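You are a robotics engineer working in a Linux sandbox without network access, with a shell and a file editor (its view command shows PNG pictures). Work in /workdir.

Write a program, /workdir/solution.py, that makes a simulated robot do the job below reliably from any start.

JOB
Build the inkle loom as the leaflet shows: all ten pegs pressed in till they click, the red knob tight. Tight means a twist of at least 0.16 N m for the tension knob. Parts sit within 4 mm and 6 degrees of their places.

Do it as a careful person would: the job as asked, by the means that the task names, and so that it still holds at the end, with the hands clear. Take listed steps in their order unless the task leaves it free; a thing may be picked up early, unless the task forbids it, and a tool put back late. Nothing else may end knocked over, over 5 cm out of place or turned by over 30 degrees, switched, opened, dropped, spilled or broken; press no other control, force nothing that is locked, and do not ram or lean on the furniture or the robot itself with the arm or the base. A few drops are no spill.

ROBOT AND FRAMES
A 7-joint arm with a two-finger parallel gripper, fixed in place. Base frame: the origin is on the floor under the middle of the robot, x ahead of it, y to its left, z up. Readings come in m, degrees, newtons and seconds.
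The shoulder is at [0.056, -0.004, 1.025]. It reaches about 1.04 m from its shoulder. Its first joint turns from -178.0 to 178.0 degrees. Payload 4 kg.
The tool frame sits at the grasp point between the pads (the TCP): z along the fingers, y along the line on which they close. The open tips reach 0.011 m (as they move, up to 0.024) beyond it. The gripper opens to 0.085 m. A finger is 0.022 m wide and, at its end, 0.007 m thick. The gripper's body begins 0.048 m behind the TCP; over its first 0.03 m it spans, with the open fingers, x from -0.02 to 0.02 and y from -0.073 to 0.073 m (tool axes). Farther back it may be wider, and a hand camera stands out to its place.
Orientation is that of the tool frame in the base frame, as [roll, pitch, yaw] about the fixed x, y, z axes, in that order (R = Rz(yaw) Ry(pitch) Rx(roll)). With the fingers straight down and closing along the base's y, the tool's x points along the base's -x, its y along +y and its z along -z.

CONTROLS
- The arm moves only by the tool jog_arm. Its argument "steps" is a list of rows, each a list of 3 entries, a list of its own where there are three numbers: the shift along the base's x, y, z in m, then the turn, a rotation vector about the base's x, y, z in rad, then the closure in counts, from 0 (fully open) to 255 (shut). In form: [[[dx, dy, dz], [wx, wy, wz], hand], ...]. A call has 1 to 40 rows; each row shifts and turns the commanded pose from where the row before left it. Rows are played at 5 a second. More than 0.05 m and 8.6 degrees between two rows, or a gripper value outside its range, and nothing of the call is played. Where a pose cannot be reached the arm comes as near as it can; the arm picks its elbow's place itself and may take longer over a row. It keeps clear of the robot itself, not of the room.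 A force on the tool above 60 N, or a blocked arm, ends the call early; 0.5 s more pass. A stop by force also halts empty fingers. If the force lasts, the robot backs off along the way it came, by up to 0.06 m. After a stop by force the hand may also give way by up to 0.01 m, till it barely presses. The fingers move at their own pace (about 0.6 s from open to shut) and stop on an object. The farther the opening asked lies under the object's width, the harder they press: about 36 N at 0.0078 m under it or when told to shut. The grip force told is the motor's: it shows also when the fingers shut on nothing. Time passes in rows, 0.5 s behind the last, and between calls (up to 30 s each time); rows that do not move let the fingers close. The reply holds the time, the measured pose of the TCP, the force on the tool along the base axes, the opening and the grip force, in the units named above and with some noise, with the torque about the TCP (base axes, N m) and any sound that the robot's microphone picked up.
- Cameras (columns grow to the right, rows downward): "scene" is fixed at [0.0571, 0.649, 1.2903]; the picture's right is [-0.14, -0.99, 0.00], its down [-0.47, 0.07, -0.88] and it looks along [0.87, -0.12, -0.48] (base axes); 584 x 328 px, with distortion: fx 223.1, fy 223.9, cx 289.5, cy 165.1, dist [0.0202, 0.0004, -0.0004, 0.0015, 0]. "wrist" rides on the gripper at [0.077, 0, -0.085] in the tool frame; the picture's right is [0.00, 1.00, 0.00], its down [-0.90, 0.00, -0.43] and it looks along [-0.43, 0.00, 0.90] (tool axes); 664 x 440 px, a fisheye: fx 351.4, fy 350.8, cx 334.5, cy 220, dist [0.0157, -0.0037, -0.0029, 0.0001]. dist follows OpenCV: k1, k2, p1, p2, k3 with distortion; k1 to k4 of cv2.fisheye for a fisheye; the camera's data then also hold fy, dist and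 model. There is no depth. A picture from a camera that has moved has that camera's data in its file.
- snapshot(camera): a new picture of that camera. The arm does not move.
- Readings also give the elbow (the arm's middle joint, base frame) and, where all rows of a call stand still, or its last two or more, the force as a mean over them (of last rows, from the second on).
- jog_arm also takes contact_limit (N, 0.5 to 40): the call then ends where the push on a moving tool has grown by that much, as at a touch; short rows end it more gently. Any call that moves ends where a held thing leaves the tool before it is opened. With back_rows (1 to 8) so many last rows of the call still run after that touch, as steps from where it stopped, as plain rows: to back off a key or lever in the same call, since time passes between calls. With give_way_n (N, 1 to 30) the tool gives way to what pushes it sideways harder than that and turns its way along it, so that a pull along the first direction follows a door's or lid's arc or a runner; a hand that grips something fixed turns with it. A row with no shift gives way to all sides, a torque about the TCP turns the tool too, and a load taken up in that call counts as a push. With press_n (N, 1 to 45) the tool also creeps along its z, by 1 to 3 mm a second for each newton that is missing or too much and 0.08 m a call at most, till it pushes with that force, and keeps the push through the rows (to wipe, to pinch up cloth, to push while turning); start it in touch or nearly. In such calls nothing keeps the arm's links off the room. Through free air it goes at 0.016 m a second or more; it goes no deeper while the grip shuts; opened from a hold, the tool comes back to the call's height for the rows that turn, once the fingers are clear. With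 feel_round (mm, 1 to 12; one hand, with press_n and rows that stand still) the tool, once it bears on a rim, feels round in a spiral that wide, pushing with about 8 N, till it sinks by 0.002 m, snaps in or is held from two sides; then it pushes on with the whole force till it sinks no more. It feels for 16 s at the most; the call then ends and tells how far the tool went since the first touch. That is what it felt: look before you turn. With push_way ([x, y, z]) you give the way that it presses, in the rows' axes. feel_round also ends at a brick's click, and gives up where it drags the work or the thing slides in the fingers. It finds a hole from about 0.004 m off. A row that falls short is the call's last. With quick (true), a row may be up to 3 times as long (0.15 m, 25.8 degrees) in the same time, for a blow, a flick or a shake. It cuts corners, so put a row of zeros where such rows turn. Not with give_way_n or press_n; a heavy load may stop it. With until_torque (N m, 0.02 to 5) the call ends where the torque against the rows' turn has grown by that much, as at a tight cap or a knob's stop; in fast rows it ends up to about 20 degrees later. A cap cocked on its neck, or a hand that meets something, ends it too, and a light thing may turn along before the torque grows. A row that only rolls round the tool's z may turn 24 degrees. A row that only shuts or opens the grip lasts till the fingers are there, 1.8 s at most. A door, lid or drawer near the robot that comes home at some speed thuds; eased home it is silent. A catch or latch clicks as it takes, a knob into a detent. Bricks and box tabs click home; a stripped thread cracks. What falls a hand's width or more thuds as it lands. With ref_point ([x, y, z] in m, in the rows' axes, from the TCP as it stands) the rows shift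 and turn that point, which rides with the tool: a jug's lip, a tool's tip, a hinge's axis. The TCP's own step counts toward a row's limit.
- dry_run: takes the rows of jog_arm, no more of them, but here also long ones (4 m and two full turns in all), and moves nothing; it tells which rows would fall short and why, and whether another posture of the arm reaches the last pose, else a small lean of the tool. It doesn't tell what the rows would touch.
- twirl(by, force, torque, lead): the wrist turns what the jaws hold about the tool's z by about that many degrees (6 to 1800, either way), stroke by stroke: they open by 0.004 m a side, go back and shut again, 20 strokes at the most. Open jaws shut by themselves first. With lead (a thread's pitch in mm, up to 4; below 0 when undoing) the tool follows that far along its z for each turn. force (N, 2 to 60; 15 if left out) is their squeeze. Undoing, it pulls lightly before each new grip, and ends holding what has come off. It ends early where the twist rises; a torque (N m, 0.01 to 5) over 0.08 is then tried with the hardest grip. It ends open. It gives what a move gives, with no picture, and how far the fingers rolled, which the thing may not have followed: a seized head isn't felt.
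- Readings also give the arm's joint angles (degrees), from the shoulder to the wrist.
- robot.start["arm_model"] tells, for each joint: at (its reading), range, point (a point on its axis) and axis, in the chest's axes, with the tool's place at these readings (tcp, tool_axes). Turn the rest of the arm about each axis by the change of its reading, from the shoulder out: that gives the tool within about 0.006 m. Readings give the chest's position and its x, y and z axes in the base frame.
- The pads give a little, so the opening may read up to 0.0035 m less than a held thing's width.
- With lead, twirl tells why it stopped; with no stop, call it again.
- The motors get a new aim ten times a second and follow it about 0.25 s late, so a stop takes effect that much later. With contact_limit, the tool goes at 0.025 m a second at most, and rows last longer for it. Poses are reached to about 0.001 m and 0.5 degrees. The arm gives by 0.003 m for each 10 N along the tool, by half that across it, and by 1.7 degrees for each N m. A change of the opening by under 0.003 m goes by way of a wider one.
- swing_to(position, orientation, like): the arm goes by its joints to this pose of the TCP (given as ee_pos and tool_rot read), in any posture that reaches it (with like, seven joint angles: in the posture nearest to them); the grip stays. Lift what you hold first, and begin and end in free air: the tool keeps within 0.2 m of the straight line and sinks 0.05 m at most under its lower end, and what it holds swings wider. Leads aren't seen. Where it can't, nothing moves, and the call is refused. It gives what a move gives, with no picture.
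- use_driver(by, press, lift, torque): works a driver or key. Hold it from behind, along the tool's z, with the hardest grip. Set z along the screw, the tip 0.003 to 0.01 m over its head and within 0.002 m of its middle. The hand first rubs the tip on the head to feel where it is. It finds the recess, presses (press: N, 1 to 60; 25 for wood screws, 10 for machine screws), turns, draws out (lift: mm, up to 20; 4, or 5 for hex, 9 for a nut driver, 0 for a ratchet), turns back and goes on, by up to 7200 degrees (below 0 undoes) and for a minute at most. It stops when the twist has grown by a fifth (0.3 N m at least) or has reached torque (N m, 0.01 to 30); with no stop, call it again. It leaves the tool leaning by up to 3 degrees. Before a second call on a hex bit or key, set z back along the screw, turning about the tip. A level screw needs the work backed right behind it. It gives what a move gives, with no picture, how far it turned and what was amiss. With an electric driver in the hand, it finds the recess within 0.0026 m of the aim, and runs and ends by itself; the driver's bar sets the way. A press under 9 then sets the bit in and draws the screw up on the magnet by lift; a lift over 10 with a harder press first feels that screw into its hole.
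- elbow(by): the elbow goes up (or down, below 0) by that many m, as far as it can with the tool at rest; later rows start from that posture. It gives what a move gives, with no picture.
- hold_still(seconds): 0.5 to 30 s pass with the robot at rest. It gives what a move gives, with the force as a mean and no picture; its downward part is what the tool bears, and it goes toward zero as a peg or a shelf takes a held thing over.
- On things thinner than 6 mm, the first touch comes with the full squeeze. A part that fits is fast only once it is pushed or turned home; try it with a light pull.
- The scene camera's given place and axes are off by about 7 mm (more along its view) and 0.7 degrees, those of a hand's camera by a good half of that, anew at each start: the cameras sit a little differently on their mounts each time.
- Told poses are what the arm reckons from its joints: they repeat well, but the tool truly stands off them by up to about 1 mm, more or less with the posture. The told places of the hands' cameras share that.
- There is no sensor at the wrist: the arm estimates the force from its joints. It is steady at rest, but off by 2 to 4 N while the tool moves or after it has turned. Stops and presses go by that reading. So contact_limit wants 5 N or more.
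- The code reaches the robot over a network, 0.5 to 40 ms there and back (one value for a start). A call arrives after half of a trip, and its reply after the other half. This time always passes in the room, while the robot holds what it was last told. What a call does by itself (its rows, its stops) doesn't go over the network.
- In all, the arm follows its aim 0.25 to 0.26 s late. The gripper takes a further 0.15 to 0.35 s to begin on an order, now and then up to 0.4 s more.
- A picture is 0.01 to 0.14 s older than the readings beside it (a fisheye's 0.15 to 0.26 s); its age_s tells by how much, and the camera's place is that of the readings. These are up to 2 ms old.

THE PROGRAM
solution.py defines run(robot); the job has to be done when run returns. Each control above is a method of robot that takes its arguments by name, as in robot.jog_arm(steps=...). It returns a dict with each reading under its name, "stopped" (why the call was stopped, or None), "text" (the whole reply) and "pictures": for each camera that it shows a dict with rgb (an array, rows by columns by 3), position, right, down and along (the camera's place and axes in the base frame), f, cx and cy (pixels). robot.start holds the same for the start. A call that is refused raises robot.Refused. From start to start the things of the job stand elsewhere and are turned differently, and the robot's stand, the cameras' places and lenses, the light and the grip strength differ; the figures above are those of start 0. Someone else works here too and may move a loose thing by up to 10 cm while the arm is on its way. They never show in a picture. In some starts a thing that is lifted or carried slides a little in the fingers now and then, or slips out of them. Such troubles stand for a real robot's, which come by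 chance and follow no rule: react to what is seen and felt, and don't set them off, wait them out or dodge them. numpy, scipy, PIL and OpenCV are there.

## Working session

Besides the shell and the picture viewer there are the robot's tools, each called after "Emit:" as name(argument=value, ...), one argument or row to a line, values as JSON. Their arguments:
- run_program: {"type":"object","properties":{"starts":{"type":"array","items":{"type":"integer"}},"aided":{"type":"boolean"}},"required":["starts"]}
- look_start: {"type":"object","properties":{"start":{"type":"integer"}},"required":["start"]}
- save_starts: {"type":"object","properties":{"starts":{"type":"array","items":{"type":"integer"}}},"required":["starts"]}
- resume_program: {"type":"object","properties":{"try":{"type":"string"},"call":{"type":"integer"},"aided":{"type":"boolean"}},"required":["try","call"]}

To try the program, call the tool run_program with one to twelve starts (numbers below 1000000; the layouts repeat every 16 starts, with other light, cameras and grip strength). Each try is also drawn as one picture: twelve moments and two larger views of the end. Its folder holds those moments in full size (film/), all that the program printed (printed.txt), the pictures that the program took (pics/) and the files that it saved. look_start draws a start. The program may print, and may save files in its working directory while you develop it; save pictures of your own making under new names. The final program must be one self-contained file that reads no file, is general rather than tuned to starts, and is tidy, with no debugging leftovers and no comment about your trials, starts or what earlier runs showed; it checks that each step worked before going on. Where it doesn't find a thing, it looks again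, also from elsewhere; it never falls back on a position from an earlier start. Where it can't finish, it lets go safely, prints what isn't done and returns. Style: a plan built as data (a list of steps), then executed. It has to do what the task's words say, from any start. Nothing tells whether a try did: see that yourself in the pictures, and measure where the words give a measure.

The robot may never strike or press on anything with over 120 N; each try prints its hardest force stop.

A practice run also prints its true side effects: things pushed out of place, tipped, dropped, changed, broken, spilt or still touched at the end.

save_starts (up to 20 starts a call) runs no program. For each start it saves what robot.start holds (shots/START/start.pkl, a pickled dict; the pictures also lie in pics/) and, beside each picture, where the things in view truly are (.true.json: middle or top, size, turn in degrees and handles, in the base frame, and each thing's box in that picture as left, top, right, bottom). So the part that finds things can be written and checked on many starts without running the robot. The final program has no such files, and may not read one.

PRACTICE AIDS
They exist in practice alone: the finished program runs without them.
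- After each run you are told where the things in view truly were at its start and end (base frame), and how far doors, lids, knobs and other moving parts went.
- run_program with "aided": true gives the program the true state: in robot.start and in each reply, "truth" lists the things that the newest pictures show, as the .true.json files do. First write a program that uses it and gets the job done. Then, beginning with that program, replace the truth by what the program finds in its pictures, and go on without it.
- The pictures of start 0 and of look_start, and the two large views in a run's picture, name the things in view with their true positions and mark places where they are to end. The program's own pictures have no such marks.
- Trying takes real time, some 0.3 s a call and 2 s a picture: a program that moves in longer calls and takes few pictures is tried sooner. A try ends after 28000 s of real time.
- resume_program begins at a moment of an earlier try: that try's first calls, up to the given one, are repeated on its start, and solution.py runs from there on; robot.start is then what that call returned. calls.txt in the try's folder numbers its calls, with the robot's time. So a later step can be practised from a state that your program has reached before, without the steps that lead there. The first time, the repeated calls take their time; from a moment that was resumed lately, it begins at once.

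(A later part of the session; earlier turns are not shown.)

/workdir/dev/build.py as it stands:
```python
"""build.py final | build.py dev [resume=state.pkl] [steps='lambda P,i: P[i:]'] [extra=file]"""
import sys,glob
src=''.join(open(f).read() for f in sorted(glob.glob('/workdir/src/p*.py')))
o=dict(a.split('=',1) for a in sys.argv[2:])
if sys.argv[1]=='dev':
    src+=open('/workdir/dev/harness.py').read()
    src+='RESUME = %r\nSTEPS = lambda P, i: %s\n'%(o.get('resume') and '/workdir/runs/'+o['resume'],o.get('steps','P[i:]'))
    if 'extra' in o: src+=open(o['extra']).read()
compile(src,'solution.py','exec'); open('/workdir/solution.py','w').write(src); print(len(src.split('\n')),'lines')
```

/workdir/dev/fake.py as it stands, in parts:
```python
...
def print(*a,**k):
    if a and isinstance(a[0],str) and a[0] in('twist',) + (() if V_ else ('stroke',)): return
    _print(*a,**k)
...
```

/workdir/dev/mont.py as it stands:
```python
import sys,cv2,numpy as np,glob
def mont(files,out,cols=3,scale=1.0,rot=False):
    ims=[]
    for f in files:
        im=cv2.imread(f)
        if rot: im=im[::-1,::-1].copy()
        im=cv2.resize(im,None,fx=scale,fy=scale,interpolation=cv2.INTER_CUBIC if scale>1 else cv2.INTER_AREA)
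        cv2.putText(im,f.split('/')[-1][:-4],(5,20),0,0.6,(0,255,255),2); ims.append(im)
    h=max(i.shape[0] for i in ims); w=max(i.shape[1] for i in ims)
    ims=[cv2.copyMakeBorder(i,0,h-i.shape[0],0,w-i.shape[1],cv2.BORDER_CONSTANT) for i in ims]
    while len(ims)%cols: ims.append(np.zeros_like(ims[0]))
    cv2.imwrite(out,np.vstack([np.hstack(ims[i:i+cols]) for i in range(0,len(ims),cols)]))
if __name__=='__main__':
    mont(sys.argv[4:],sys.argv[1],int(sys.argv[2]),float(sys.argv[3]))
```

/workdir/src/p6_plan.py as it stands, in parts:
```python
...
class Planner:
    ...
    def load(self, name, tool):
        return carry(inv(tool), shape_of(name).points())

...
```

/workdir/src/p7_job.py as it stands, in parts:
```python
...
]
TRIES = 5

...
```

Emit:
run_program(
  starts=[322,323,324,325,326,334],
)

```text
start 322: the program ran to its end; ended at 1052 s after 694 calls; force stops 0; side effects: none; picture: runs/068_start322/film.png
truly, at the start (base frame, m): short post middle [0.633, -0.09, 0.758], turned -140.0 degrees; tall post middle [0.939, -0.14, 0.758], turned -56.0 degrees; medium post middle [0.747, -0.101, 0.758], turned -139.0 degrees; tension block middle [0.498, 0.122, 0.762], turned 45.0 degrees; brass washer middle [0.569, 0.06, 0.76], turned -45.0 degrees; warp peg middle [0.294, 0.35, 0.763], turned -45.0 degrees; warp peg middle [0.323, 0.321, 0.763], turned -45.0 degrees; warp peg middle [0.353, 0.291, 0.763], turned -45.0 degrees; warp peg middle [0.383, 0.261, 0.763], turned -45.0 degrees; warp peg middle [0.413, 0.232, 0.763], turned -45.0 degrees; warp peg middle [0.386, 0.442, 0.763], turned -45.0 degrees; warp peg middle [0.415, 0.413, 0.763], turned -45.0 degrees; warp peg middle [0.445, 0.383, 0.763], turned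 -45.0 degrees; warp peg middle [0.475, 0.353, 0.763], turned -45.0 degrees; warp peg middle [0.504, 0.324, 0.763], turned -45.0 degrees; tension knob middle [0.525, 0.019, 0.759], turned -154.0 degrees
truly, at the end (base frame, m): short post middle [0.588, 0.283, 0.816], turned -45.0 degrees; tall post middle [0.648, 0.223, 0.876], turned -45.0 degrees; medium post middle [0.78, 0.094, 0.836], turned -45.0 degrees; tension block middle [0.698, 0.135, 0.796], turned -45.0 degrees; warp peg middle [0.752, 0.066, 0.893], turned -45.0 degrees; warp peg middle [0.754, 0.067, 0.813], turned -45.0 degrees; warp peg middle [0.62, 0.195, 0.933], turned -45.0 degrees; warp peg middle [0.622, 0.196, 0.853], turned -44.0 degrees; warp peg middle [0.622, 0.197, 0.813], turned -44.0 degrees; warp peg middle [0.753, 0.066, 0.853], turned -45.0 degrees; warp peg middle [0.62, 0.194, 0.974], turned -45.0 degrees; warp peg middle [0.621, 0.196, 0.893], turned -44.0 degrees; warp peg middle [0.561, 0.256, 0.853], turned -45.0 degrees; warp peg middle [0.561, 0.256, 0.814], turned -45.0 degrees; tension knob middle [0.717, 0.158, 0.817], turned 112.0 degrees; loom base middle [0.671, 0.175, 0.784], turned -45.0 degrees
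The loom is built.

start 323: the program ran to its end; ended at 1093 s after 772 calls; force stops 0; side effects: none; picture: runs/068_start323/film.png
truly, at the start (base frame, m): short post middle [0.6, -0.149, 0.756], turned -124.0 degrees; tall post middle [0.894, -0.153, 0.758], turned -54.0 degrees; medium post middle [0.784, -0.152, 0.758], turned -45.0 degrees; tension block middle [0.416, 0.117, 0.762], turned -31.0 degrees; brass washer middle [0.534, 0.025, 0.76], turned -45.0 degrees; warp peg middle [0.258, 0.315, 0.763], turned -45.0 degrees; warp peg middle [0.288, 0.285, 0.763], turned -45.0 degrees; warp peg middle [0.318, 0.256, 0.763], turned -45.0 degrees; warp peg middle [0.347, 0.226, 0.763], turned -45.0 degrees; warp peg middle [0.377, 0.196, 0.763], turned -45.0 degrees; warp peg middle [0.35, 0.407, 0.763], turned -45.0 degrees; warp peg middle [0.38, 0.377, 0.763], turned -45.0 degrees; warp peg middle [0.41, 0.348, 0.763], turned -45.0 degrees; warp peg middle [0.439, 0.318, 0.763], turned -45.0 degrees; warp peg middle [0.469, 0.288, 0.763], turned -45.0 degrees; tension knob middle [0.624, -0.058, 0.759], turned -125.0 degrees
truly, at the end (base frame, m): short post middle [0.554, 0.249, 0.816], turned -45.0 degrees; tall post middle [0.613, 0.187, 0.876], turned -45.0 degrees; medium post middle [0.745, 0.057, 0.836], turned -45.0 degrees; tension block middle [0.663, 0.099, 0.796], turned -45.0 degrees; warp peg middle [0.717, 0.029, 0.894], turned -45.0 degrees; warp peg middle [0.718, 0.03, 0.813], turned -45.0 degrees; warp peg middle [0.585, 0.159, 0.934], turned -45.0 degrees; warp peg middle [0.587, 0.16, 0.854], turned -45.0 degrees; warp peg middle [0.587, 0.161, 0.814], turned -45.0 degrees; warp peg middle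 [0.718, 0.03, 0.853], turned -45.0 degrees; warp peg middle [0.585, 0.159, 0.973], turned -45.0 degrees; warp peg middle [0.586, 0.16, 0.894], turned -45.0 degrees; warp peg middle [0.527, 0.221, 0.854], turned -45.0 degrees; warp peg middle [0.527, 0.221, 0.814], turned -45.0 degrees; tension knob middle [0.682, 0.122, 0.817], turned 20.0 degrees; loom base middle [0.636, 0.14, 0.784], turned -45.0 degrees
stand the medium post in its mortise: a move was cut short (stopped in row 2: the held thing left the tool; the commanded pose is now the measured one)
The loom is built.

start 324: the program ran to its end; ended at 943 s after 649 calls; force stops 0; side effects: none; picture: runs/068_start324/film.png
truly, at the start (base frame, m): short post middle [0.781, 0.03, 0.758], turned 120.0 degrees; tall post middle [0.899, -0.069, 0.758], turned -45.0 degrees; medium post middle [0.82, -0.046, 0.758], turned -45.0 degrees; tension block middle [0.461, 0.174, 0.762], turned -60.0 degrees; brass washer middle [0.569, 0.131, 0.76], turned -45.0 degrees; warp peg middle [0.294, 0.421, 0.763], turned -45.0 degrees; warp peg middle [0.323, 0.392, 0.763], turned -45.0 degrees; warp peg middle [0.353, 0.362, 0.763], turned -45.0 degrees; warp peg middle [0.383, 0.332, 0.763], turned -45.0 degrees; warp peg middle [0.412, 0.302, 0.763], turned -45.0 degrees; warp peg middle [0.386, 0.513, 0.763], turned -45.0 degrees; warp peg middle [0.415, 0.483, 0.763], turned -45.0 degrees; warp peg middle [0.445, 0.454, 0.763], turned -45.0 degrees; warp peg middle [0.475, 0.424, 0.763], turned -45.0 degrees; warp peg middle [0.504, 0.394, 0.763], turned -45.0 degrees; tension knob middle [0.365, 0.214, 0.748], turned 90.0 degrees
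truly, at the end (base frame, m): short post middle [0.588, 0.354, 0.816], turned -45.0 degrees; tall post middle [0.647, 0.293, 0.876], turned -45.0 degrees; medium post middle [0.779, 0.164, 0.836], turned -45.0 degrees; tension block middle [0.697, 0.206, 0.796], turned -45.0 degrees; warp peg middle [0.752, 0.137, 0.894], turned -45.0 degrees; warp peg middle [0.753, 0.138, 0.814], turned -45.0 degrees; warp peg middle [0.62, 0.266, 0.933], turned -45.0 degrees; warp peg middle [0.62, 0.267, 0.853], turned -45.0 degrees; warp peg middle [0.621, 0.268, 0.813], turned -45.0 degrees; warp peg middle [0.753, 0.137, 0.854], turned -45.0 degrees; warp peg middle [0.619, 0.265, 0.973], turned -45.0 degrees; warp peg middle [0.62, 0.266, 0.893], turned -44.0 degrees; warp peg middle [0.56, 0.327, 0.854], turned -45.0 degrees; warp peg middle [0.56, 0.327, 0.814], turned -44.0 degrees; tension knob middle [0.717, 0.228, 0.817], turned -33.0 degrees; loom base middle [0.671, 0.246, 0.784], turned -45.0 degrees
The loom is built.

start 325: the program ran to its end; ended at 1019 s after 698 calls; force stops 0; side effects: none; picture: runs/068_start325/film.png
truly, at the start (base frame, m): short post middle [0.637, 0.025, 0.758], turned 114.0 degrees; tall post middle [0.862, -0.104, 0.758], turned 99.0 degrees; medium post middle [0.784, -0.01, 0.758], turned -45.0 degrees; tension block middle [0.458, 0.227, 0.762], turned 33.0 degrees; brass washer middle [0.534, 0.166, 0.76], turned -45.0 degrees; warp peg middle [0.258, 0.457, 0.763], turned -45.0 degrees; warp peg middle [0.288, 0.427, 0.763], turned -45.0 degrees; warp peg middle [0.318, 0.397, 0.763], turned -45.0 degrees; warp peg middle [0.347, 0.367, 0.763], turned -45.0 degrees; warp peg middle [0.377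, 0.338, 0.763], turned -45.0 degrees; warp peg middle [0.35, 0.548, 0.763], turned -45.0 degrees; warp peg middle [0.38, 0.519, 0.763], turned -45.0 degrees; warp peg middle [0.41, 0.489, 0.763], turned -45.0 degrees; warp peg middle [0.439, 0.459, 0.763], turned -45.0 degrees; warp peg middle [0.469, 0.43, 0.763], turned -45.0 degrees; tension knob middle [0.535, 0.044, 0.748], turned -8.0 degrees
truly, at the end (base frame, m): short post middle [0.553, 0.389, 0.816], turned -45.0 degrees; tall post middle [0.613, 0.328, 0.876], turned -45.0 degrees; medium post middle [0.745, 0.198, 0.836], turned -45.0 degrees; tension block middle [0.661, 0.242, 0.796], turned -45.0 degrees; warp peg middle [0.717, 0.17, 0.894], turned -45.0 degrees; warp peg middle [0.718, 0.172, 0.813], turned -45.0 degrees; warp peg middle [0.585, 0.299, 0.933], turned -45.0 degrees; warp peg middle [0.587, 0.301, 0.854], turned -45.0 degrees; warp peg middle [0.588, 0.302, 0.814], turned -45.0 degrees; warp peg middle [0.718, 0.171, 0.853], turned -45.0 degrees; warp peg middle [0.585, 0.299, 0.974], turned -45.0 degrees; warp peg middle [0.586, 0.3, 0.893], turned -45.0 degrees; warp peg middle [0.526, 0.361, 0.854], turned -45.0 degrees; warp peg middle [0.526, 0.361, 0.814], turned -45.0 degrees; tension knob middle [0.682, 0.263, 0.817], turned -128.0 degrees; loom base middle [0.636, 0.28, 0.784], turned -45.0 degrees
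stand the tall post in its mortise: a move was cut short (stopped in row 22: the held thing left the tool; the commanded pose is now the measured one)
The loom is built.

start 326: the program ran to its end; ended at 1141 s after 796 calls; force stops 0; side effects: none; picture: runs/068_start326/film.png
truly, at the start (base frame, m): short post middle [0.813, -0.046, 0.758], turned -135.0 degrees; tall post middle [0.93, -0.184, 0.758], turned -9.0 degrees; medium post middle [0.929, 0.05, 0.758], turned 65.0 degrees; tension block middle [0.638, 0.016, 0.762], turned -50.0 degrees; brass washer middle [0.605, 0.096, 0.76], turned -45.0 degrees; warp peg middle [0.329, 0.386, 0.763], turned -45.0 degrees; warp peg middle [0.359, 0.356, 0.763], turned -45.0 degrees; warp peg middle [0.388, 0.326, 0.763], turned -45.0 degrees; warp peg middle [0.418, 0.297, 0.763], turned -45.0 degrees; warp peg middle [0.448, 0.267, 0.763], turned -45.0 degrees; warp peg middle [0.421, 0.478, 0.763], turned -45.0 degrees; warp peg middle [0.451, 0.448, 0.763], turned -45.0 degrees; warp peg middle [0.48, 0.418, 0.763], turned -45.0 degrees; warp peg middle [0.51, 0.389, 0.763], turned -45.0 degrees; warp peg middle [0.54, 0.359, 0.763], turned -45.0 degrees; tension knob middle [0.75, 0.029, 0.759], turned 106.0 degrees
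truly, at the end (base frame, m): short post middle [0.621, 0.324, 0.816], turned -44.0 degrees; tall post middle [0.681, 0.264, 0.876], turned -44.0 degrees; medium post middle [0.815, 0.136, 0.836], turned -44.0 degrees; tension block middle [0.731, 0.179, 0.796], turned -44.0 degrees; warp peg middle [0.788, 0.108, 0.894], turned -44.0 degrees; warp peg middle [0.789, 0.109, 0.814], turned -44.0 degrees; warp peg middle [0.654, 0.235, 0.933], turned -44.0 degrees; warp peg middle [0.656, 0.237, 0.854], turned -44.0 degrees; warp peg middle [0.656, 0.238, 0.813], turned -44.0 degrees; warp peg middle [0.789, 0.109, 0.854], turned -44.0 degrees; warp peg middle [0.653, 0.235, 0.974], turned -44.0 degrees; warp peg middle [0.655, 0.236, 0.893], turned -44.0 degrees; warp peg middle [0.595, 0.296, 0.854], turned -44.0 degrees; warp peg middle [0.594, 0.296, 0.813], turned -44.0 degrees; tension knob middle [0.752, 0.199, 0.817], turned -2.0 degrees; loom base middle [0.705, 0.216, 0.784], turned -44.0 degrees
stand the medium post in its mortise: the fingers did not get round the medium post
stand the medium post in its mortise: a move was cut short (stopped in row 2: the held thing left the tool; the commanded pose is now the measured one)
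stand the medium post in its mortise: the arm did not get where it was sent
stand the medium post in its mortise: a move was cut short (stopped in row 2: the held thing left the tool; the commanded pose is now the measured one)
The loom is built.

start 334: the program ran to its end; ended at 1047 s after 741 calls; force stops 0; side effects: none; picture: runs/068_start334/film.png
truly, at the start (base frame, m): short post middle [0.853, -0.027, 0.758], turned -33.0 degrees; tall post middle [1.007, -0.14, 0.758], turned -44.0 degrees; medium post middle [0.733, -0.122, 0.758], turned 51.0 degrees; tension block middle [0.563, 0.101, 0.762], turned -128.0 degrees; brass washer middle [0.605, 0.025, 0.76], turned -45.0 degrees; warp peg middle [0.329, 0.315, 0.763], turned -45.0 degrees; warp peg middle [0.359, 0.285, 0.763], turned -45.0 degrees; warp peg middle [0.388, 0.256, 0.763], turned -45.0 degrees; warp peg middle [0.418, 0.226, 0.763], turned -45.0 degrees; warp peg middle [0.448, 0.196, 0.763], turned -45.0 degrees; warp peg middle [0.421, 0.407, 0.763], turned -45.0 degrees; warp peg middle [0.451, 0.377, 0.763], turned -45.0 degrees; warp peg middle [0.48, 0.348, 0.763], turned -45.0 degrees; warp peg middle [0.51, 0.318, 0.763], turned -45.0 degrees; warp peg middle [0.54, 0.288, 0.763], turned -45.0 degrees; tension knob middle [0.543, 0.01, 0.759], turned -161.0 degrees
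truly, at the end (base frame, m): short post middle [0.623, 0.248, 0.816], turned -45.0 degrees; tall post middle [0.682, 0.186, 0.876], turned -45.0 degrees; medium post middle [0.813, 0.056, 0.836], turned -45.0 degrees; tension block middle [0.731, 0.1, 0.796], turned -45.0 degrees; warp peg middle [0.785, 0.028, 0.893], turned -46.0 degrees; warp peg middle [0.786, 0.029, 0.813], turned -46.0 degrees; warp peg middle [0.654, 0.158, 0.933], turned -45.0 degrees; warp peg middle [0.656, 0.16, 0.854], turned -45.0 degrees; warp peg middle [0.657, 0.161, 0.814], turned -45.0 degrees; warp peg middle [0.786, 0.029, 0.853], turned -45.0 degrees; warp peg middle [0.654, 0.158, 0.973], turned -45.0 degrees; warp peg middle [0.655, 0.159, 0.893], turned -45.0 degrees; warp peg middle [0.595, 0.22, 0.854], turned -45.0 degrees; warp peg middle [0.596, 0.221, 0.814], turned -45.0 degrees; tension knob middle [0.751, 0.121, 0.817], turned 103.0 degrees; loom base middle [0.705, 0.139, 0.784], turned -45.0 degrees
stand the tall post in its mortise: a move was cut short (stopped in row 2: the held thing left the tool; the commanded pose is now the measured one)
The loom is built.
```

```bash
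cd /workdir; cat > tmp/pp.py <<'EOF'
import glob,json,sys,os,numpy as np
U=np.array([1,-1,0])/2**.5; V=np.array([1,1,0])/2**.5
d=sys.argv[1]; fs=sorted(glob.glob(d+'/pics/*_wrist.json'),key=lambda f:int(os.path.basename(f).split('_')[0]))
a,b=int(sys.argv[2]),int(sys.argv[3])
for f in fs:
    n=int(os.path.basename(f).split('_')[0])
    if a<=n<=b:
        j=json.load(open(f)); p=np.array(j['position']); print(n,np.round([p@U,p@V,p[2]],3),np.round(j['along'],2))
EOF
python3 tmp/pp.py runs/068_start326 200 520; cat runs/068_start326/printed.txt
```

```text
206 [0.365 0.694 0.943] [ 0.01 -0.09 -1.  ]
214 [0.365 0.694 0.942] [ 0.01 -0.09 -1.  ]
221 [0.365 0.695 0.942] [ 0.02 -0.1  -1.  ]
230 [0.404 0.674 1.007] [-0.08  0.05 -1.  ]
233 [0.399 0.682 1.007] [-0.09 -0.03 -1.  ]
239 [0.364 0.693 0.94 ] [ 0.01 -0.09 -1.  ]
246 [0.379 0.705 0.94 ] [-0.04 -0.09 -1.  ]
254 [0.404 0.706 0.941] [-0.09 -0.03 -1.  ]
261 [0.404 0.705 0.941] [-0.08 -0.04 -1.  ]
268 [0.404 0.705 0.94 ] [-0.09 -0.04 -1.  ]
276 [0.405 0.705 0.94 ] [-0.09 -0.04 -1.  ]
283 [0.405 0.704 0.941] [-0.08 -0.04 -1.  ]
291 [0.404 0.704 0.941] [-0.09 -0.04 -1.  ]
298 [0.405 0.706 0.94 ] [-0.09 -0.04 -1.  ]
303 [0.396 0.683 1.005] [-0.09 -0.04 -1.  ]
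306 [0.558 0.598 0.996] [-0.02 -0.29 -0.96]
309 [0.655 0.488 0.996] [ 0.02  0.29 -0.96]
313 [0.636 0.543 0.944] [-0.13  0.13 -0.98]
320 [0.43  0.458 0.929] [ 0.13  0.13 -0.98]
327 [0.373 0.554 0.996] [ 0.03 -0.29 -0.96]
330 [0.485 0.459 0.997] [-0.02  0.29 -0.96]
335 [0.429 0.399 0.937] [ 0.24  0.24 -0.94]
343 [0.212 0.536 0.917] [ 0.66  0.68 -0.34]
349 [0.213 0.486 0.92 ] [ 0.66  0.68 -0.33]
352 [0.538 0.711 0.991] [ 0.18 -0.28 -0.94]
356 [0.646 0.614 0.991] [ 0.15  0.29 -0.94]
359 [0.522 0.656 0.937] [ 0.31 -0.14 -0.94]
367 [0.345 0.65  1.164] [ 0.01 -0.   -1.  ]
370 [0.54  0.709 0.992] [ 0.19 -0.28 -0.94]
373 [0.647 0.614 0.993] [ 0.15  0.29 -0.94]
377 [0.584 0.675 0.937] [ 0.3  -0.15 -0.94]
387 [0.346 0.651 1.164] [ 0. -0. -1.]
390 [0.066 0.547 1.087] [-0.1   0.09 -0.99]
393 [0.244 0.531 1.086] [-0.06  0.12 -0.99]
396 [0.418 0.52  1.086] [-0.03  0.14 -0.99]
400 [0.582 0.513 1.086] [ 0.01  0.14 -0.99]
403 [0.699 0.474 1.082] [ 0.2   0.11 -0.97]
406 [0.606 0.722 0.998] [ 0.18 -0.24 -0.96]
409 [0.711 0.623 0.991] [ 0.16  0.34 -0.93]
412 [0.58  0.676 0.938] [ 0.3  -0.15 -0.94]
422 [0.345 0.65  1.164] [ 0.01 -0.   -1.  ]
424 [0.345 0.65  1.164] [ 0.01 -0.   -1.  ]
427 [0.487 0.531 1.076] [ 0.34  0.38 -0.86]
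430 [0.343 0.63  1.075] [ 0.46 -0.23 -0.86]
433 [-0.088  0.537  1.087] [ 0.12 -0.08 -0.99]
436 [0.091 0.555 1.086] [ 0.08 -0.11 -0.99]
439 [0.277 0.568 1.087] [ 0.04 -0.13 -0.99]
442 [0.453 0.578 1.086] [ 0.01 -0.14 -0.99]
446 [0.628 0.582 1.086] [-0.01 -0.14 -0.99]
449 [0.579 0.738 0.989] [ 0.17 -0.33 -0.93]
452 [0.684 0.639 0.998] [ 0.16  0.24 -0.96]
458 [0.571 0.674 0.938] [ 0.3  -0.14 -0.94]
465 [0.482 0.539 0.936] [ 0.66  0.67 -0.34]
471 [0.484 0.492 0.941] [ 0.65  0.68 -0.34]
474 [0.705 0.577 0.988] [ 0.09 -0.37 -0.93]
478 [0.783 0.456 0.996] [ 0.22  0.19 -0.96]
485 [0.674 0.551 0.991] [-0.07 -0.33 -0.94]
488 [0.753 0.428 0.999] [ 0.06  0.24 -0.97]
491 [0.699 0.484 0.939] [ 0.27 -0.19 -0.94]
499 [0.298 0.538 0.935] [ 0.65  0.68 -0.33]
506 [0.295 0.483 0.936] [ 0.67  0.68 -0.3 ]
511 [0.051 0.561 0.942] [ 0.51 -0.01 -0.86]
514 [0.153 0.512 0.93 ] [ 0.33  0.5  -0.8 ]
518 [0.127 0.509 0.908] [ 0.46  0.46 -0.76]
stand the medium post in its mortise: the fingers did not get round the medium post
stand the medium post in its mortise: a move was cut short (stopped in row 2: the held thing left the tool; the commanded pose is now the measured one)
stand the medium post in its mortise: the arm did not get where it was sent
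stand the medium post in its mortise: a move was cut short (stopped in row 2: the held thing left the tool; the commanded pose is now the measured one)
The loom is built.
```

```bash
cd /workdir; P=runs/068_start326/pics; python3 dev/mont.py tmp/m.png 4 0.6 $P/{352,356,359,367,370,377,387,403,412,422,424,427,430,449,458,465}_wrist.png; sed -n 356,470p runs/068_start326/calls.txt | tr '\n' ';' | sed 's/ s jog_arm//g'
```

```text
356 471.7 s snapshot;357 474.1;358 475.5;359 475.6 s snapshot;360 476.9;361 477.7;362 477.7 s snapshot;363 487.5;364 488.2;365 488.2 s snapshot;366 490.0;367 490.7;368 490.7 s snapshot;369 494.3;370 495.0;371 495.1 s snapshot;372 496.2;373 497.9;374 499.5;375 501.4;376 502.7;377 503.8;378 506.1;379 506.9;380 506.9 s snapshot;381 507.6;382 507.6 s snapshot;383 509.4;384 510.1;385 510.2 s snapshot;386 512.0;387 512.8;388 512.8 s snapshot;389 516.0;390 516.7;391 516.7 s snapshot;392 518.3;393 519.1;394 519.1 s snapshot;395 520.7;396 521.4;397 521.4 s snapshot;398 523.1;399 523.8;400 523.8 s snapshot;401 525.5;402 526.2;403 526.2 s snapshot;404 535.5;405 536.2;406 536.2 s snapshot;407 538.0;408 538.7;409 538.8 s snapshot;410 543.7;411 555.5 s swing_to;412 558.1;413 558.8;414 558.8 s snapshot;415 560.5;416 562.2;417 564.6;418 565.6;419 570.5;420 571.2;421 571.3 s snapshot;422 572.0;423 574.4;424 575.5;425 576.5;426 577.2;427 577.3 s snapshot;428 581.9;429 582.6;430 582.6 s snapshot;431 584.4;432 585.1;433 585.1 s snapshot;434 593.0;435 596.7;436 603.2;437 604.1;438 605.7;439 606.5;440 606.5 s snapshot;441 608.2;442 609.0;443 609.0 s snapshot;444 612.1;445 612.9;446 612.9 s snapshot;447 613.9;448 615.6;449 617.4;450 618.3;451 623.7;452 624.4;453 624.4 s snapshot;454 625.2;455 626.7;456 638.0;457 639.3;458 640.4;459 641.1;460 641.1 s snapshot;461 650.0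;462 652.5;463 653.2;464 653.2 s snapshot;465 654.9;466 655.6;467 655.6 s snapshot;468 665.6;469 668.1;470 668.8;
```

View /workdir/tmp/m.png

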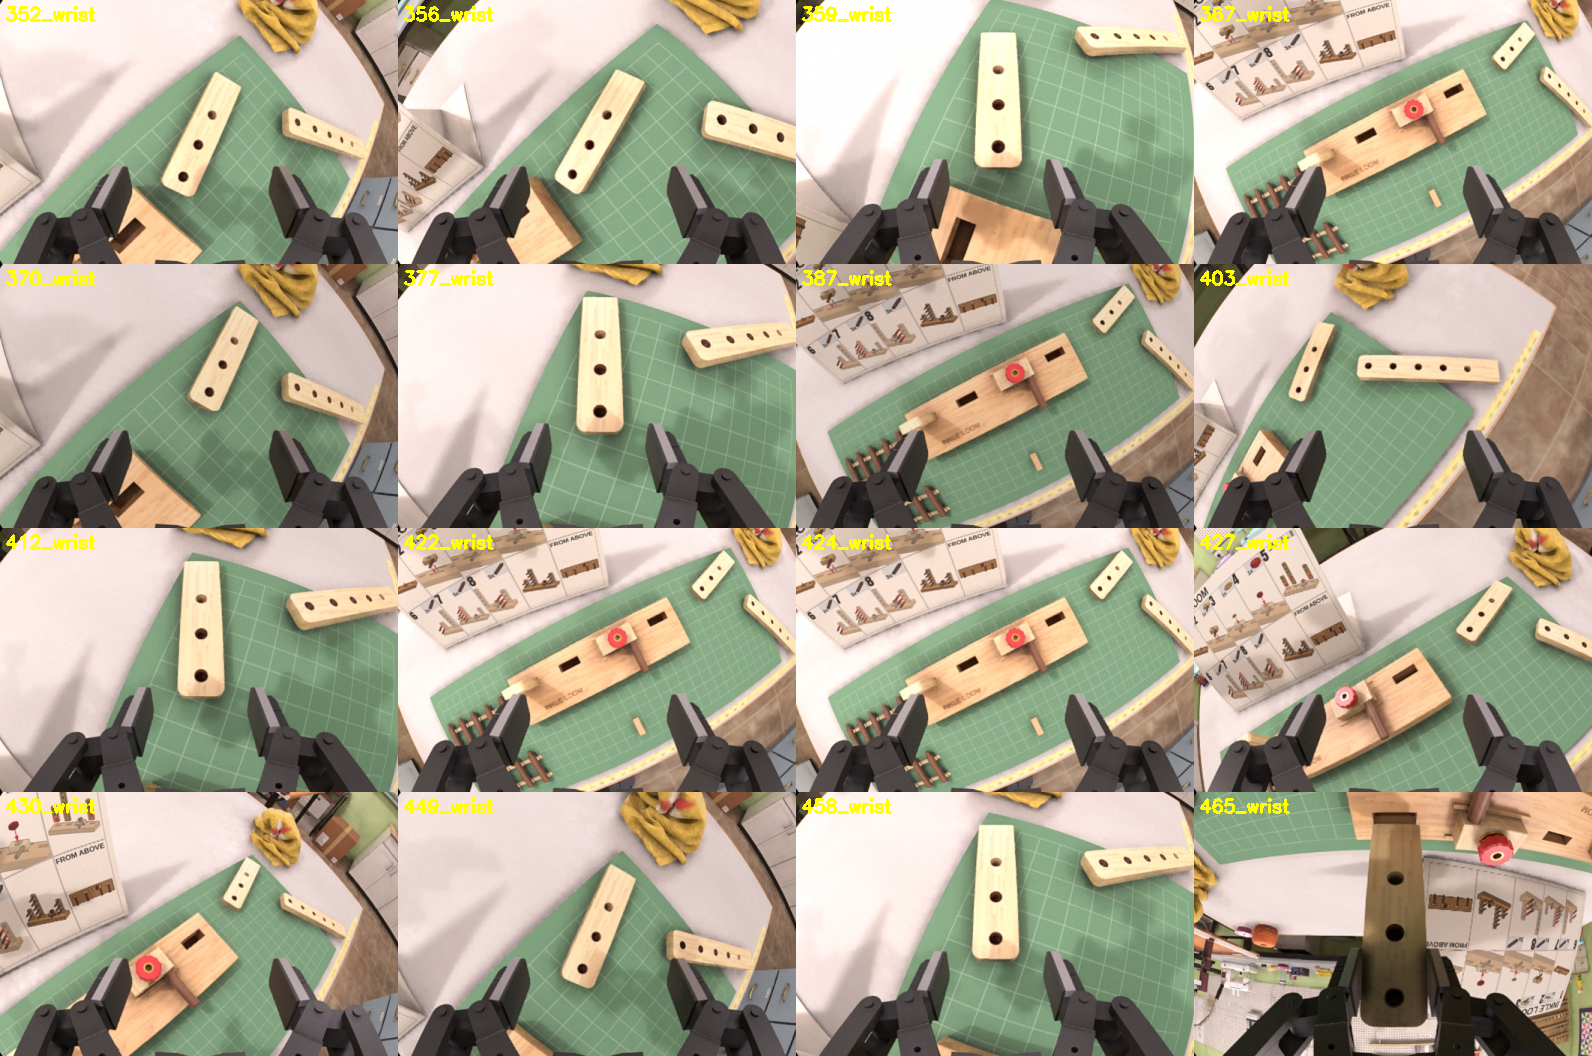

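```bash
cd /workdir; python3 dev/build.py dev 'steps=P[:10]'
```

```text
1935 lines
```

Emit:
run_program(
  starts=[326],
  aided=true,
)

```text
start 326: the program ran to its end; ended at 547 s after 369 calls; force stops 0; side effects: none; picture: runs/069_start326/film.png
truly, at the start (base frame, m): short post middle [0.813, -0.046, 0.758], turned -135.0 degrees; tall post middle [0.93, -0.184, 0.758], turned -9.0 degrees; medium post middle [0.929, 0.05, 0.758], turned 65.0 degrees; tension block middle [0.638, 0.016, 0.762], turned -50.0 degrees; brass washer middle [0.605, 0.096, 0.76], turned -45.0 degrees; warp peg middle [0.329, 0.386, 0.763], turned -45.0 degrees; warp peg middle [0.359, 0.356, 0.763], turned -45.0 degrees; warp peg middle [0.388, 0.326, 0.763], turned -45.0 degrees; warp peg middle [0.418, 0.297, 0.763], turned -45.0 degrees; warp peg middle [0.448, 0.267, 0.763], turned -45.0 degrees; warp peg middle [0.421, 0.478, 0.763], turned -45.0 degrees; warp peg middle [0.451, 0.448, 0.763], turned -45.0 degrees; warp peg middle [0.48, 0.418, 0.763], turned -45.0 degrees; warp peg middle [0.51, 0.389, 0.763], turned -45.0 degrees; warp peg middle [0.54, 0.359, 0.763], turned -45.0 degrees; tension knob middle [0.75, 0.029, 0.759], turned 106.0 degrees
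truly, at the end (base frame, m): short post middle [0.623, 0.324, 0.816], turned -44.0 degrees; tall post middle [0.684, 0.264, 0.876], turned -44.0 degrees; medium post middle [0.817, 0.136, 0.836], turned -44.0 degrees; tension block middle [0.733, 0.176, 0.796], turned -44.0 degrees; brass washer middle [0.753, 0.199, 0.808], turned -32.0 degrees; warp peg middle [0.329, 0.386, 0.763], turned -45.0 degrees; warp peg middle [0.359, 0.356, 0.763], turned -45.0 degrees; warp peg middle [0.389, 0.327, 0.763], turned -45.0 degrees; warp peg middle [0.418, 0.297, 0.763], turned -45.0 degrees; warp peg middle [0.448, 0.267, 0.763], turned -45.0 degrees; warp peg middle [0.421, 0.478, 0.763], turned -45.0 degrees; warp peg middle [0.451, 0.448, 0.763], turned -45.0 degrees; warp peg middle [0.481, 0.419, 0.763], turned -45.0 degrees; warp peg middle [0.51, 0.389, 0.763], turned -45.0 degrees; warp peg middle [0.54, 0.359, 0.763], turned -45.0 degrees; tension knob middle [0.752, 0.198, 0.817], turned -1.0 degrees
The loom is built.
END t 546.7 calls 369 pics 73 cpu 56
```

```bash
cd /workdir; grep STEP runs/069_start326/log.txt | tail -3; sed -n 325,357p runs/068_start326/calls.txt | tr '\n' ';' | sed 's/ s jog_arm//g'; echo; python3 - <<'EOF'
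import glob,os
fs=sorted(glob.glob('/workdir/runs/068_start326/pics/*_wrist.png'),key=lambda f:int(os.path.basename(f).split('_')[0]))[1:]
calls=[l.split()[0] for l in open('/workdir/runs/068_start326/calls.txt') if 'snapshot' in l]
print(len(fs),len(calls)); print([(os.path.basename(f)[:3],c) for f,c in zip(fs,calls) if 345<int(os.path.basename(f).split('_')[0])<470])
EOF
```

```text
STEP 7 stand the short post in its mortise call 269 t 371.5 cpu 36
STEP 8 stand the medium post in its mortise call 312 t 436.1 cpu 45
STEP 9 stand the tall post in its mortise call 335 t 484.4 cpu 48
325 436.9;326 439.1;327 439.8;328 439.9 s snapshot;329 442.1;330 442.8;331 442.8 s snapshot;332 444.6;333 445.3;334 445.3 s snapshot;335 449.0;336 449.7;337 449.8 s snapshot;338 450.7;339 452.6;340 454.4;341 455.3;342 456.3;343 458.4;344 459.4;345 461.7;346 462.4;347 462.5 s snapshot;348 464.8;349 465.6;350 465.6 s snapshot;351 467.2;352 467.9;353 467.9 s snapshot;354 470.2;355 471.7;356 471.7 s snapshot;357 474.1;
149 149
[('349', '311'), ('352', '314'), ('356', '317'), ('359', '320'), ('367', '328'), ('370', '331'), ('373', '334'), ('377', '337'), ('387', '347'), ('390', '350'), ('393', '353'), ('396', '356'), ('400', '359'), ('403', '362'), ('406', '365'), ('409', '368'), ('412', '371'), ('422', '380'), ('424', '382'), ('427', '385'), ('430', '388'), ('433', '391'), ('436', '394'), ('439', '397'), ('442', '400'), ('446', '403'), ('449', '406'), ('452', '409'), ('458', '414'), ('465', '421')]
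```

```bash
cd /workdir; python3 - <<'EOF'
import pickle
s=pickle.load(open('/workdir/runs/069_start326/state_312.pkl','rb')); del s['aim']; s['opening']=0.0853
pickle.dump(s,open('/workdir/runs/069_start326/x_328.pkl','wb'))
EOF
python3 dev/build.py dev resume=069_start326/x_328.pkl 'steps=P[8:9]'
```

```text
1935 lines
```

Emit:
resume_program(
  try="068_start326",
  call=328,
  aided=true,
)

```text
start 326: the program ran to its end; ended at 585 s after 109 calls; force stops 0; side effects: none; picture: runs/070_start326/film.png
truly, at the start (base frame, m): short post middle [0.813, -0.046, 0.758], turned -135.0 degrees; tall post middle [0.93, -0.184, 0.758], turned -9.0 degrees; medium post middle [0.929, 0.05, 0.758], turned 65.0 degrees; tension block middle [0.638, 0.016, 0.762], turned -50.0 degrees; brass washer middle [0.605, 0.096, 0.76], turned -45.0 degrees; warp peg middle [0.329, 0.386, 0.763], turned -45.0 degrees; warp peg middle [0.359, 0.356, 0.763], turned -45.0 degrees; warp peg middle [0.388, 0.326, 0.763], turned -45.0 degrees; warp peg middle [0.418, 0.297, 0.763], turned -45.0 degrees; warp peg middle [0.448, 0.267, 0.763], turned -45.0 degrees; warp peg middle [0.421, 0.478, 0.763], turned -45.0 degrees; warp peg middle [0.451, 0.448, 0.763], turned -45.0 degrees; warp peg middle [0.48, 0.418, 0.763], turned -45.0 degrees; warp peg middle [0.51, 0.389, 0.763], turned -45.0 degrees; warp peg middle [0.54, 0.359, 0.763], turned -45.0 degrees; tension knob middle [0.75, 0.029, 0.759], turned 106.0 degrees
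truly, at the end (base frame, m): short post middle [0.621, 0.324, 0.816], turned -44.0 degrees; tall post middle [0.931, -0.184, 0.758], turned -9.0 degrees; medium post middle [0.816, 0.136, 0.836], turned -44.0 degrees; tension block middle [0.73, 0.178, 0.796], turned -44.0 degrees; brass washer middle [0.751, 0.199, 0.808], turned -30.0 degrees; warp peg middle [0.329, 0.386, 0.763], turned -45.0 degrees; warp peg middle [0.359, 0.356, 0.763], turned -45.0 degrees; warp peg middle [0.389, 0.327, 0.763], turned -45.0 degrees; warp peg middle [0.418, 0.297, 0.763], turned -45.0 degrees; warp peg middle [0.448, 0.267, 0.763], turned -45.0 degrees; warp peg middle [0.421, 0.478, 0.763], turned -45.0 degrees; warp peg middle [0.451, 0.448, 0.763], turned -45.0 degrees; warp peg middle [0.481, 0.419, 0.763], turned -45.0 degrees; warp peg middle [0.51, 0.389, 0.763], turned -45.0 degrees; warp peg middle [0.54, 0.359, 0.763], turned -45.0 degrees; tension knob middle [0.751, 0.198, 0.817], turned -2.0 degrees
TROUBLE c343 p3 a move was cut short (stopped in row 2: the held thing left the tool; the 
TROUBLE c386 p15 a move was cut short (stopped in row 2: the held thing left the tool; the
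The loom is built.
END t 584.9 calls 437 pics 29 cpu 28
```

```bash
cd /workdir; grep -v "try_route\|    pic\|recognise.* \(peg\|tall\)\|^       \[-" runs/070_start326/log.txt | cut -c1-190 | head -90
```

```text
    c329 t440.6  init<<module> n1  [ 330.8  620.7 1055.2] F [0.3 2.4 1.9] w85.2 q [ 48  35  54  74 -39  61  26]   
STEP 8 stand the medium post in its mortise call 329 t 440.6 cpu 1
  fit#2 refit medium post [1, 2] sup 0.42 n674 moved [ 5.7 -3.   0.8] [-0.1  0.7 -1.1] err [-57.5 -20.6  -0.2] yaw 63.8/64 tilt 0.7/0
  recognise#33 medium post [1, 2] 1 of 1 cpu 1.7
       [338.6  52.  -25.7]  err [ 0.5 -0.9 -0.1] yaw 63.9/64 tilt 0.0/0
  fit#34 refit medium post [1, 2] sup 0.90 n690 moved [ 0.  0. -0.] [0.2 0.7 0. ] err [ 0.5 -0.9 -0.1] yaw 63.9/64 tilt 0.7/0
  pick medium post tilt 45 w 0.04 cost 0
  fit#36 confirm medium post [1, 2, 3] sup 0.91 n974 moved [ 0.  -0.1  0. ] [ 0.2  0.6 -0. ] err [ 0.5 -0.9 -0. ] yaw 63.9/64 tilt 0.6/0
  fit#37 confirm medium post [3] sup 0.95 n280 moved [ 0.1 -0.  -0. ] [ 0. -0. -0.] err [ 0.7 -0.9 -0.1] yaw 63.8/64 tilt 0.0/0
    c339 t452.1  reach<pick n2  [622.5 687.5 791.1] F [ 0.8 -0.8  0.8] w60.4 q [ 31  85  75  44 -60  40 -22]   
    c340 t453.8  feel<reach n6 {'contact_limit': 9} [637.  693.1 775.9] F [ 1.2 -0.6 -1.2] w60.4 q [ 28  87  75  38 -59  41 -26]   
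    c341 t455.1  grip<pick n1  [636.8 693.1 775.9] F [ 1.2 -0.5 -0.7] w39.9 q [ 28  87  75  38 -59  41 -26]   
    c342 t456.0  pick<pick n2  [637.2 692.4 835.4] F [ 0.8  1.4 -0.4] w10.4 q [ 28  82  75  38 -56  45 -24]   
TROUBLE c343 p3 a move was cut short (stopped in row 2: the held thing left the tool; the commanded pose is now the measured one)
stand the medium post in its mortise: a move was cut short (stopped in row 2: the held thing left the tool; the commanded pose is now the measured one)
    c344 t458.3  grip<release n1  [637.6 692.6 837.6] F [ 0.7  0.2 -2.3] w60.4 q [ 28  82  76  38 -58  45 -24]   
    c345 t459.4  release<recover n2  [590.2 675.5 887.1] F [ 0.7  2.1 -0.1] w60.4 q [ 36  75  75  54 -57  43 -17]   
  fit#39 refit base [4] sup 0.97 n445 moved [-1.  -0.8  0.1] [-0.   0.  -0.1] at [346.3 650.6 784.2] yaw -44.12
  fit#41 refit base [5] sup 1.00 n344 moved [-0.2  0.   0.1] [-0.  0.  0.] at [346.2 650.6 784.2] yaw -44.12
  fit#42 check_seat medium post [5] sup 0.36 n162 moved [0.1 0.5 0. ] [ 1.3 -0.2 -0.2] err [-196.1  -38.6   77.2] yaw -44.3/64 tilt 91.3/0
  fit#44 refit base [6] sup 1.00 n185 moved [-0.6 -0.5 -0.1] [ 0.   0.  -0.1] at [345.6 650.1 784. ] yaw -44.23
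  fit#45 check_seat medium post [6] sup 0.19 n240 moved [-0.8 -0.4 -0.4] [ 0.9 -0.   0.4] err [-198.4  -39.6   76.6] yaw -44.3/64 tilt 90.9/0
  fit#47 refit base [7] sup 1.00 n113 moved [-0.1 -0.8  0. ] [ 0. -0. -0.] at [345.5 649.3 784.2] yaw -44.26
  fit#48 check_seat medium post [7] sup 0.26 n267 moved [ 0.2 -0.7  0. ] [ 1.2  0.9 -0.4] err [-196.4  -41.2   77.2] yaw -43.4/64 tilt 91.2/0
TROUBLE c356 p7 the medium post does not sit in its place
    c361 t483.6 swing_to swing<change_posture n0 {'like': [16.462429520047724, 7.767988179995599, 9.758718650108178e-15, 97.99462118260537, -15.316526664468023, 51.11641573423443, 16.4411560
       [ 441.2 -126.6  -27. ] sup 0.99 err [-0.1  0.1 -0.8] yaw -9.1/-9 tilt 7.3/7
  recognise#115 medium post [8, 9, 10, 11, 12] 1 of 1 cpu 2.2
       [332.6  58.  -28.6]  err [-0.1  1.6 -2.4] yaw 64.1/64 tilt 0.0/0
  fit#255 refit medium post [13, 14] sup 0.99 n600 moved [-0.1 -1.9  2.3] [0.1 0.8 0.2] err [-0.2 -0.3 -0.1] yaw 64.4/64 tilt 0.8/0
  recognise#286 medium post [13, 14] 1 of 1 cpu 1.6
       [332.5  56.1 -26.3]  err [-0.2 -0.3 -0.1] yaw 64.4/64 tilt 0.0/0
  fit#287 refit medium post [13, 14] sup 0.99 n600 moved [0. 0. 0.] [0.1 0.8 0. ] err [-0.2 -0.3 -0.1] yaw 64.4/64 tilt 0.8/0
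  pick medium post tilt 45 w 0.04 cost 0
  fit#289 confirm medium post [13, 14, 15] sup 0.98 n880 moved [ 0.  -0.1  0.1] [0.3 0.5 0. ] err [-0.2 -0.4  0. ] yaw 64.4/64 tilt 0.6/0
  fit#290 confirm medium post [15] sup 0.97 n280 moved [ 0.2 -0.1 -0. ] [ 0.  -0.  -0.1] err [-0.  -0.6  0. ] yaw 64.3/64 tilt 0.0/0
    c383 t512.5  reach<pick n2  [615.6 686.9 790.9] F [1.6 0.  0.6] w60.4 q [ 29  79  56  47 -36  32 -30]   
    c384 t514.4  feel<reach n6 {'contact_limit': 9} [630.  692.2 775.1] F [-1.2  1.5 -0.6] w60.4 q [ 26  82  56  41 -36  34 -32]   
    c385 t516.0  grip<pick n1  [629.9 692.1 776.3] F [-1.   1.2  0.1] w39.9 q [ 26  82  57  41 -36  34 -32]   
    c386 t518.0  pick<pick n2  [629.6 692.5 835.8] F [-1.8  1.1 -1.3] w0.0 q [ 26  77  56  41 -34  38 -30]  stopped in row 2: the held thing left the tool; the commanded pose is now the meas
TROUBLE c386 p15 a move was cut short (stopped in row 2: the held thing left the tool; the commanded pose is now the measured one)
stand the medium post in its mortise: a move was cut short (stopped in row 2: the held thing left the tool; the commanded pose is now the measured one)
    c387 t519.3  grip<release n1  [629.7 692.5 835.8] F [-1.8  1.1 -1.2] w60.0 q [ 26  77  56  41 -34  38 -30]   
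    c388 t520.4  release<recover n2  [582.3 676.3 885.9] F [ 0.   1.1 -1.4] w60.0 q [ 34  68  56  55 -33  35 -27]   
  fit#292 refit base [16] sup 1.00 n445 moved [0.6 1.5 0.1] [-0.   0.   0.2] at [346.1 650.8 784.2] yaw -44.10
  fit#294 refit base [17] sup 1.00 n344 moved [-0.  -0.   0.1] [-0.  0.  0.] at [346.  650.7 784.3] yaw -44.09
  fit#295 check_seat medium post [17] sup 0.39 n162 moved [ 0.2  0.  -0. ] [ 1.5 -0.2 -0.2] err [-184.3  -38.4   77.2] yaw -44.2/66 tilt 91.5/0
  fit#297 refit base [18] sup 1.00 n184 moved [-0.4 -0.3 -0.1] [ 0.  0. -0.] at [345.6 650.4 784. ] yaw -44.10
  fit#298 check_seat medium post [18] sup 0.18 n240 moved [-0.6 -0.4 -0.3] [ 0.7 -0.  -0. ] err [-185.6  -38.1   76.7] yaw -44.1/66 tilt 90.7/0
  fit#300 refit base [19] sup 1.00 n319 moved [ 0.3  0.1 -0.2] [-0. -0.  0.] at [345.9 650.5 784. ] yaw -44.08
  fit#301 check_seat medium post [19] sup 0.26 n297 moved [ 0.5 -1.5  0.2] [ 0.9  0.4 -0.9] err [-183.1  -39.3   77.2] yaw -43.6/66 tilt 90.9/0
TROUBLE c399 p19 the medium post does not sit in its place
       [ 439.8 -129.3  -26.6] sup 0.97 err [-0.7  0.  -0.4] yaw -9.1/-9 tilt 7.4/7
  recognise#368 medium post [20, 21, 22, 23, 24] 1 of 1 cpu 2.3
       [321.3  54.  -28.4]  err [ 0.9  0.4 -2.3] yaw 65.9/66 tilt 0.0/0
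  fit#508 refit medium post [25, 26] sup 0.99 n676 moved [-0.2 -0.4  2.1] [0.2 0.2 0. ] err [ 0.7  0.1 -0.2] yaw 65.9/66 tilt 0.3/0
  recognise#539 medium post [25, 26] 1 of 1 cpu 1.8
       [321.1  53.7 -26.3]  err [ 0.7  0.1 -0.2] yaw 65.9/66 tilt 0.0/0
  fit#540 refit medium post [25, 26] sup 0.99 n676 moved [-0. -0.  0.] [ 0.2  0.2 -0. ] err [ 0.7  0.1 -0.2] yaw 65.9/66 tilt 0.3/0
  pick medium post tilt 45 w 0.04 cost 0
  fit#542 confirm medium post [25, 26, 27] sup 0.98 n956 moved [-0.  -0.1 -0. ] [ 0.2 -0.4 -0. ] err [ 0.7 -0.1 -0.2] yaw 65.9/66 tilt 0.5/0
  fit#543 confirm medium post [27] sup 0.97 n280 moved [ 0.1 -0.3 -0. ] [ 0. -0. -0.] err [ 0.8 -0.4 -0.3] yaw 65.9/66 tilt 0.0/0
    c424 t566.6  reach<pick n2  [603.9 685.4 791.9] F [-1.1  0.7 -1.6] w60.0 q [ 31  78  56  51 -41  30 -24]   
    c425 t568.4  feel<reach n6 {'contact_limit': 9} [619.6 690.4 776. ] F [-1.4 -0.7  0. ] w60.0 q [ 28  81  57  46 -40  31 -26]   
    c426 t569.5  grip<pick n1  [618.7 691.1 777.7] F [-1.4 -0.1  0.5] w39.9 q [ 28  81  57  46 -40  31 -26]   
    c427 t570.4  pick<pick n2  [619.8 690.5 836.3] F [-0.3  0.6 -1.2] w39.9 q [ 28  76  57  46 -38  36 -25]   
  fit#545 refit medium post [28] sup 0.79 n218 moved [-0.8  0.4 -0.8] [-1.2  0.  -0.5] err [ 0.7 -0.8 -1.1] yaw -44.2/-44 tilt 88.6/90
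  fit#546 refit base [28] sup 1.00 n230 moved [ 0.2 -0.6  0. ] [-0. -0. -0.] at [346.1 649.9 784.2] yaw -44.10
    c431 t576.8  lower<set_post n1  [482.7 651.5 919.4] F [0.5 2.9 1.5] w39.9 q [ 13  52  34  74 -83  57 -82]   
    c432 t578.5  feel<lower n9 {'contact_limit': 9} [482.4 652.2 911.4] F [-1.  -0.8 -0.9] w39.9 q [ 13  53  34  74 -85  57 -80]  stopped in row 6: the force on the tool changed by as much a
    c433 t582.1  lower<set_post n5 {'press_n': 12, 'feel_round': 3, 'push_way': [0, 0, -1]} [482.5 651.3 886. ] F [-0.4 -1.8  4.8] w39.9 q [ 12  55  32  75 -87  56 -76]  stopped in row 5: it
    c434 t583.2  grip<release n1  [482.8 652.1 885.8] F [ 1.4 -1.3  0.7] w60.0 q [ 12  55  32  75 -87  56 -76]   
    c435 t584.2  release<set_post n2  [482.7 600.5 932.5] F [-0.3 -0.1 -1.5] w60.0 q [ 10  48  33  81 -84  59 -75]   
  fit#548 refit base [29] sup 0.89 n308 moved [-0.   0.6 -0.1] [-0. -0. -0.] at [346.1 650.4 784. ] yaw -44.14
  fit#549 check_seat medium post [29] sup 0.99 n230 moved [ 0.  -0.2 -0. ] [-0.1 -0.  -0.2] err [ 0.2 -0.8 -1. ] yaw -44.2/-44 tilt 89.9/90
The loom is built.
END t 584.9 calls 437 pics 29 cpu 28
MARK call 437
```

```bash
cd /workdir; sed -i 's/^TRIES = 5$/TRIES = 8/' src/p7_job.py; python3 dev/build.py final; cp solution.py tmp/final_071.py; cp -r src tmp/src_bak_071; diff tmp/final_068.py solution.py; awk 'length>120' solution.py; grep -n "open(\|pickle\|truth\|print(" solution.py; grep -n "#" solution.py | cut -c1-130; sed -n 1,15p solution.py
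```

```text
1810 lines
1786c1786
< TRIES = 5
---
> TRIES = 8
1800:            print(f"{step.words}: {trouble}")
1809:    print("Not done: " + "; ".join(step.words for step in left) if left else "The loom is built.")
17:# ---------------------------------------------------------------- geometry
171:# ---------------------------------------------------------------- the kit, as drawn in the leaflet
356:# ---------------------------------------------------------------- seeing
358:# Logarithms of red over green, blue over green and green, all against the mat's colour; then their spreads.
630:# ---------------------------------------------------------------- the arm and the room it moves in
870:# ---------------------------------------------------------------- finding things
875:# How much higher a part may lie: on its rack, on its plinth or beside the mat.
877:# Where along the base the camera looks, from how far, leaning aside and ahead by how much, and how it is rolled.
1130:# ---------------------------------------------------------------- choosing how to carry a part
1393:# ---------------------------------------------------------------- the work
1561:    # ---- the steps of the plan
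"""Builds the inkle loom: finds the parts with the wrist camera and fits them in the leaflet's order.

Lengths are in metres and angles in degrees; a pose is a 4 x 4 matrix in the robot's base frame.
"""
import functools
import heapq
import itertools
from contextlib import suppress
from dataclasses import dataclass, field, replace

import cv2
import numpy as np
from numpy.linalg import inv, norm
from scipy.spatial.transform import Rotation
```

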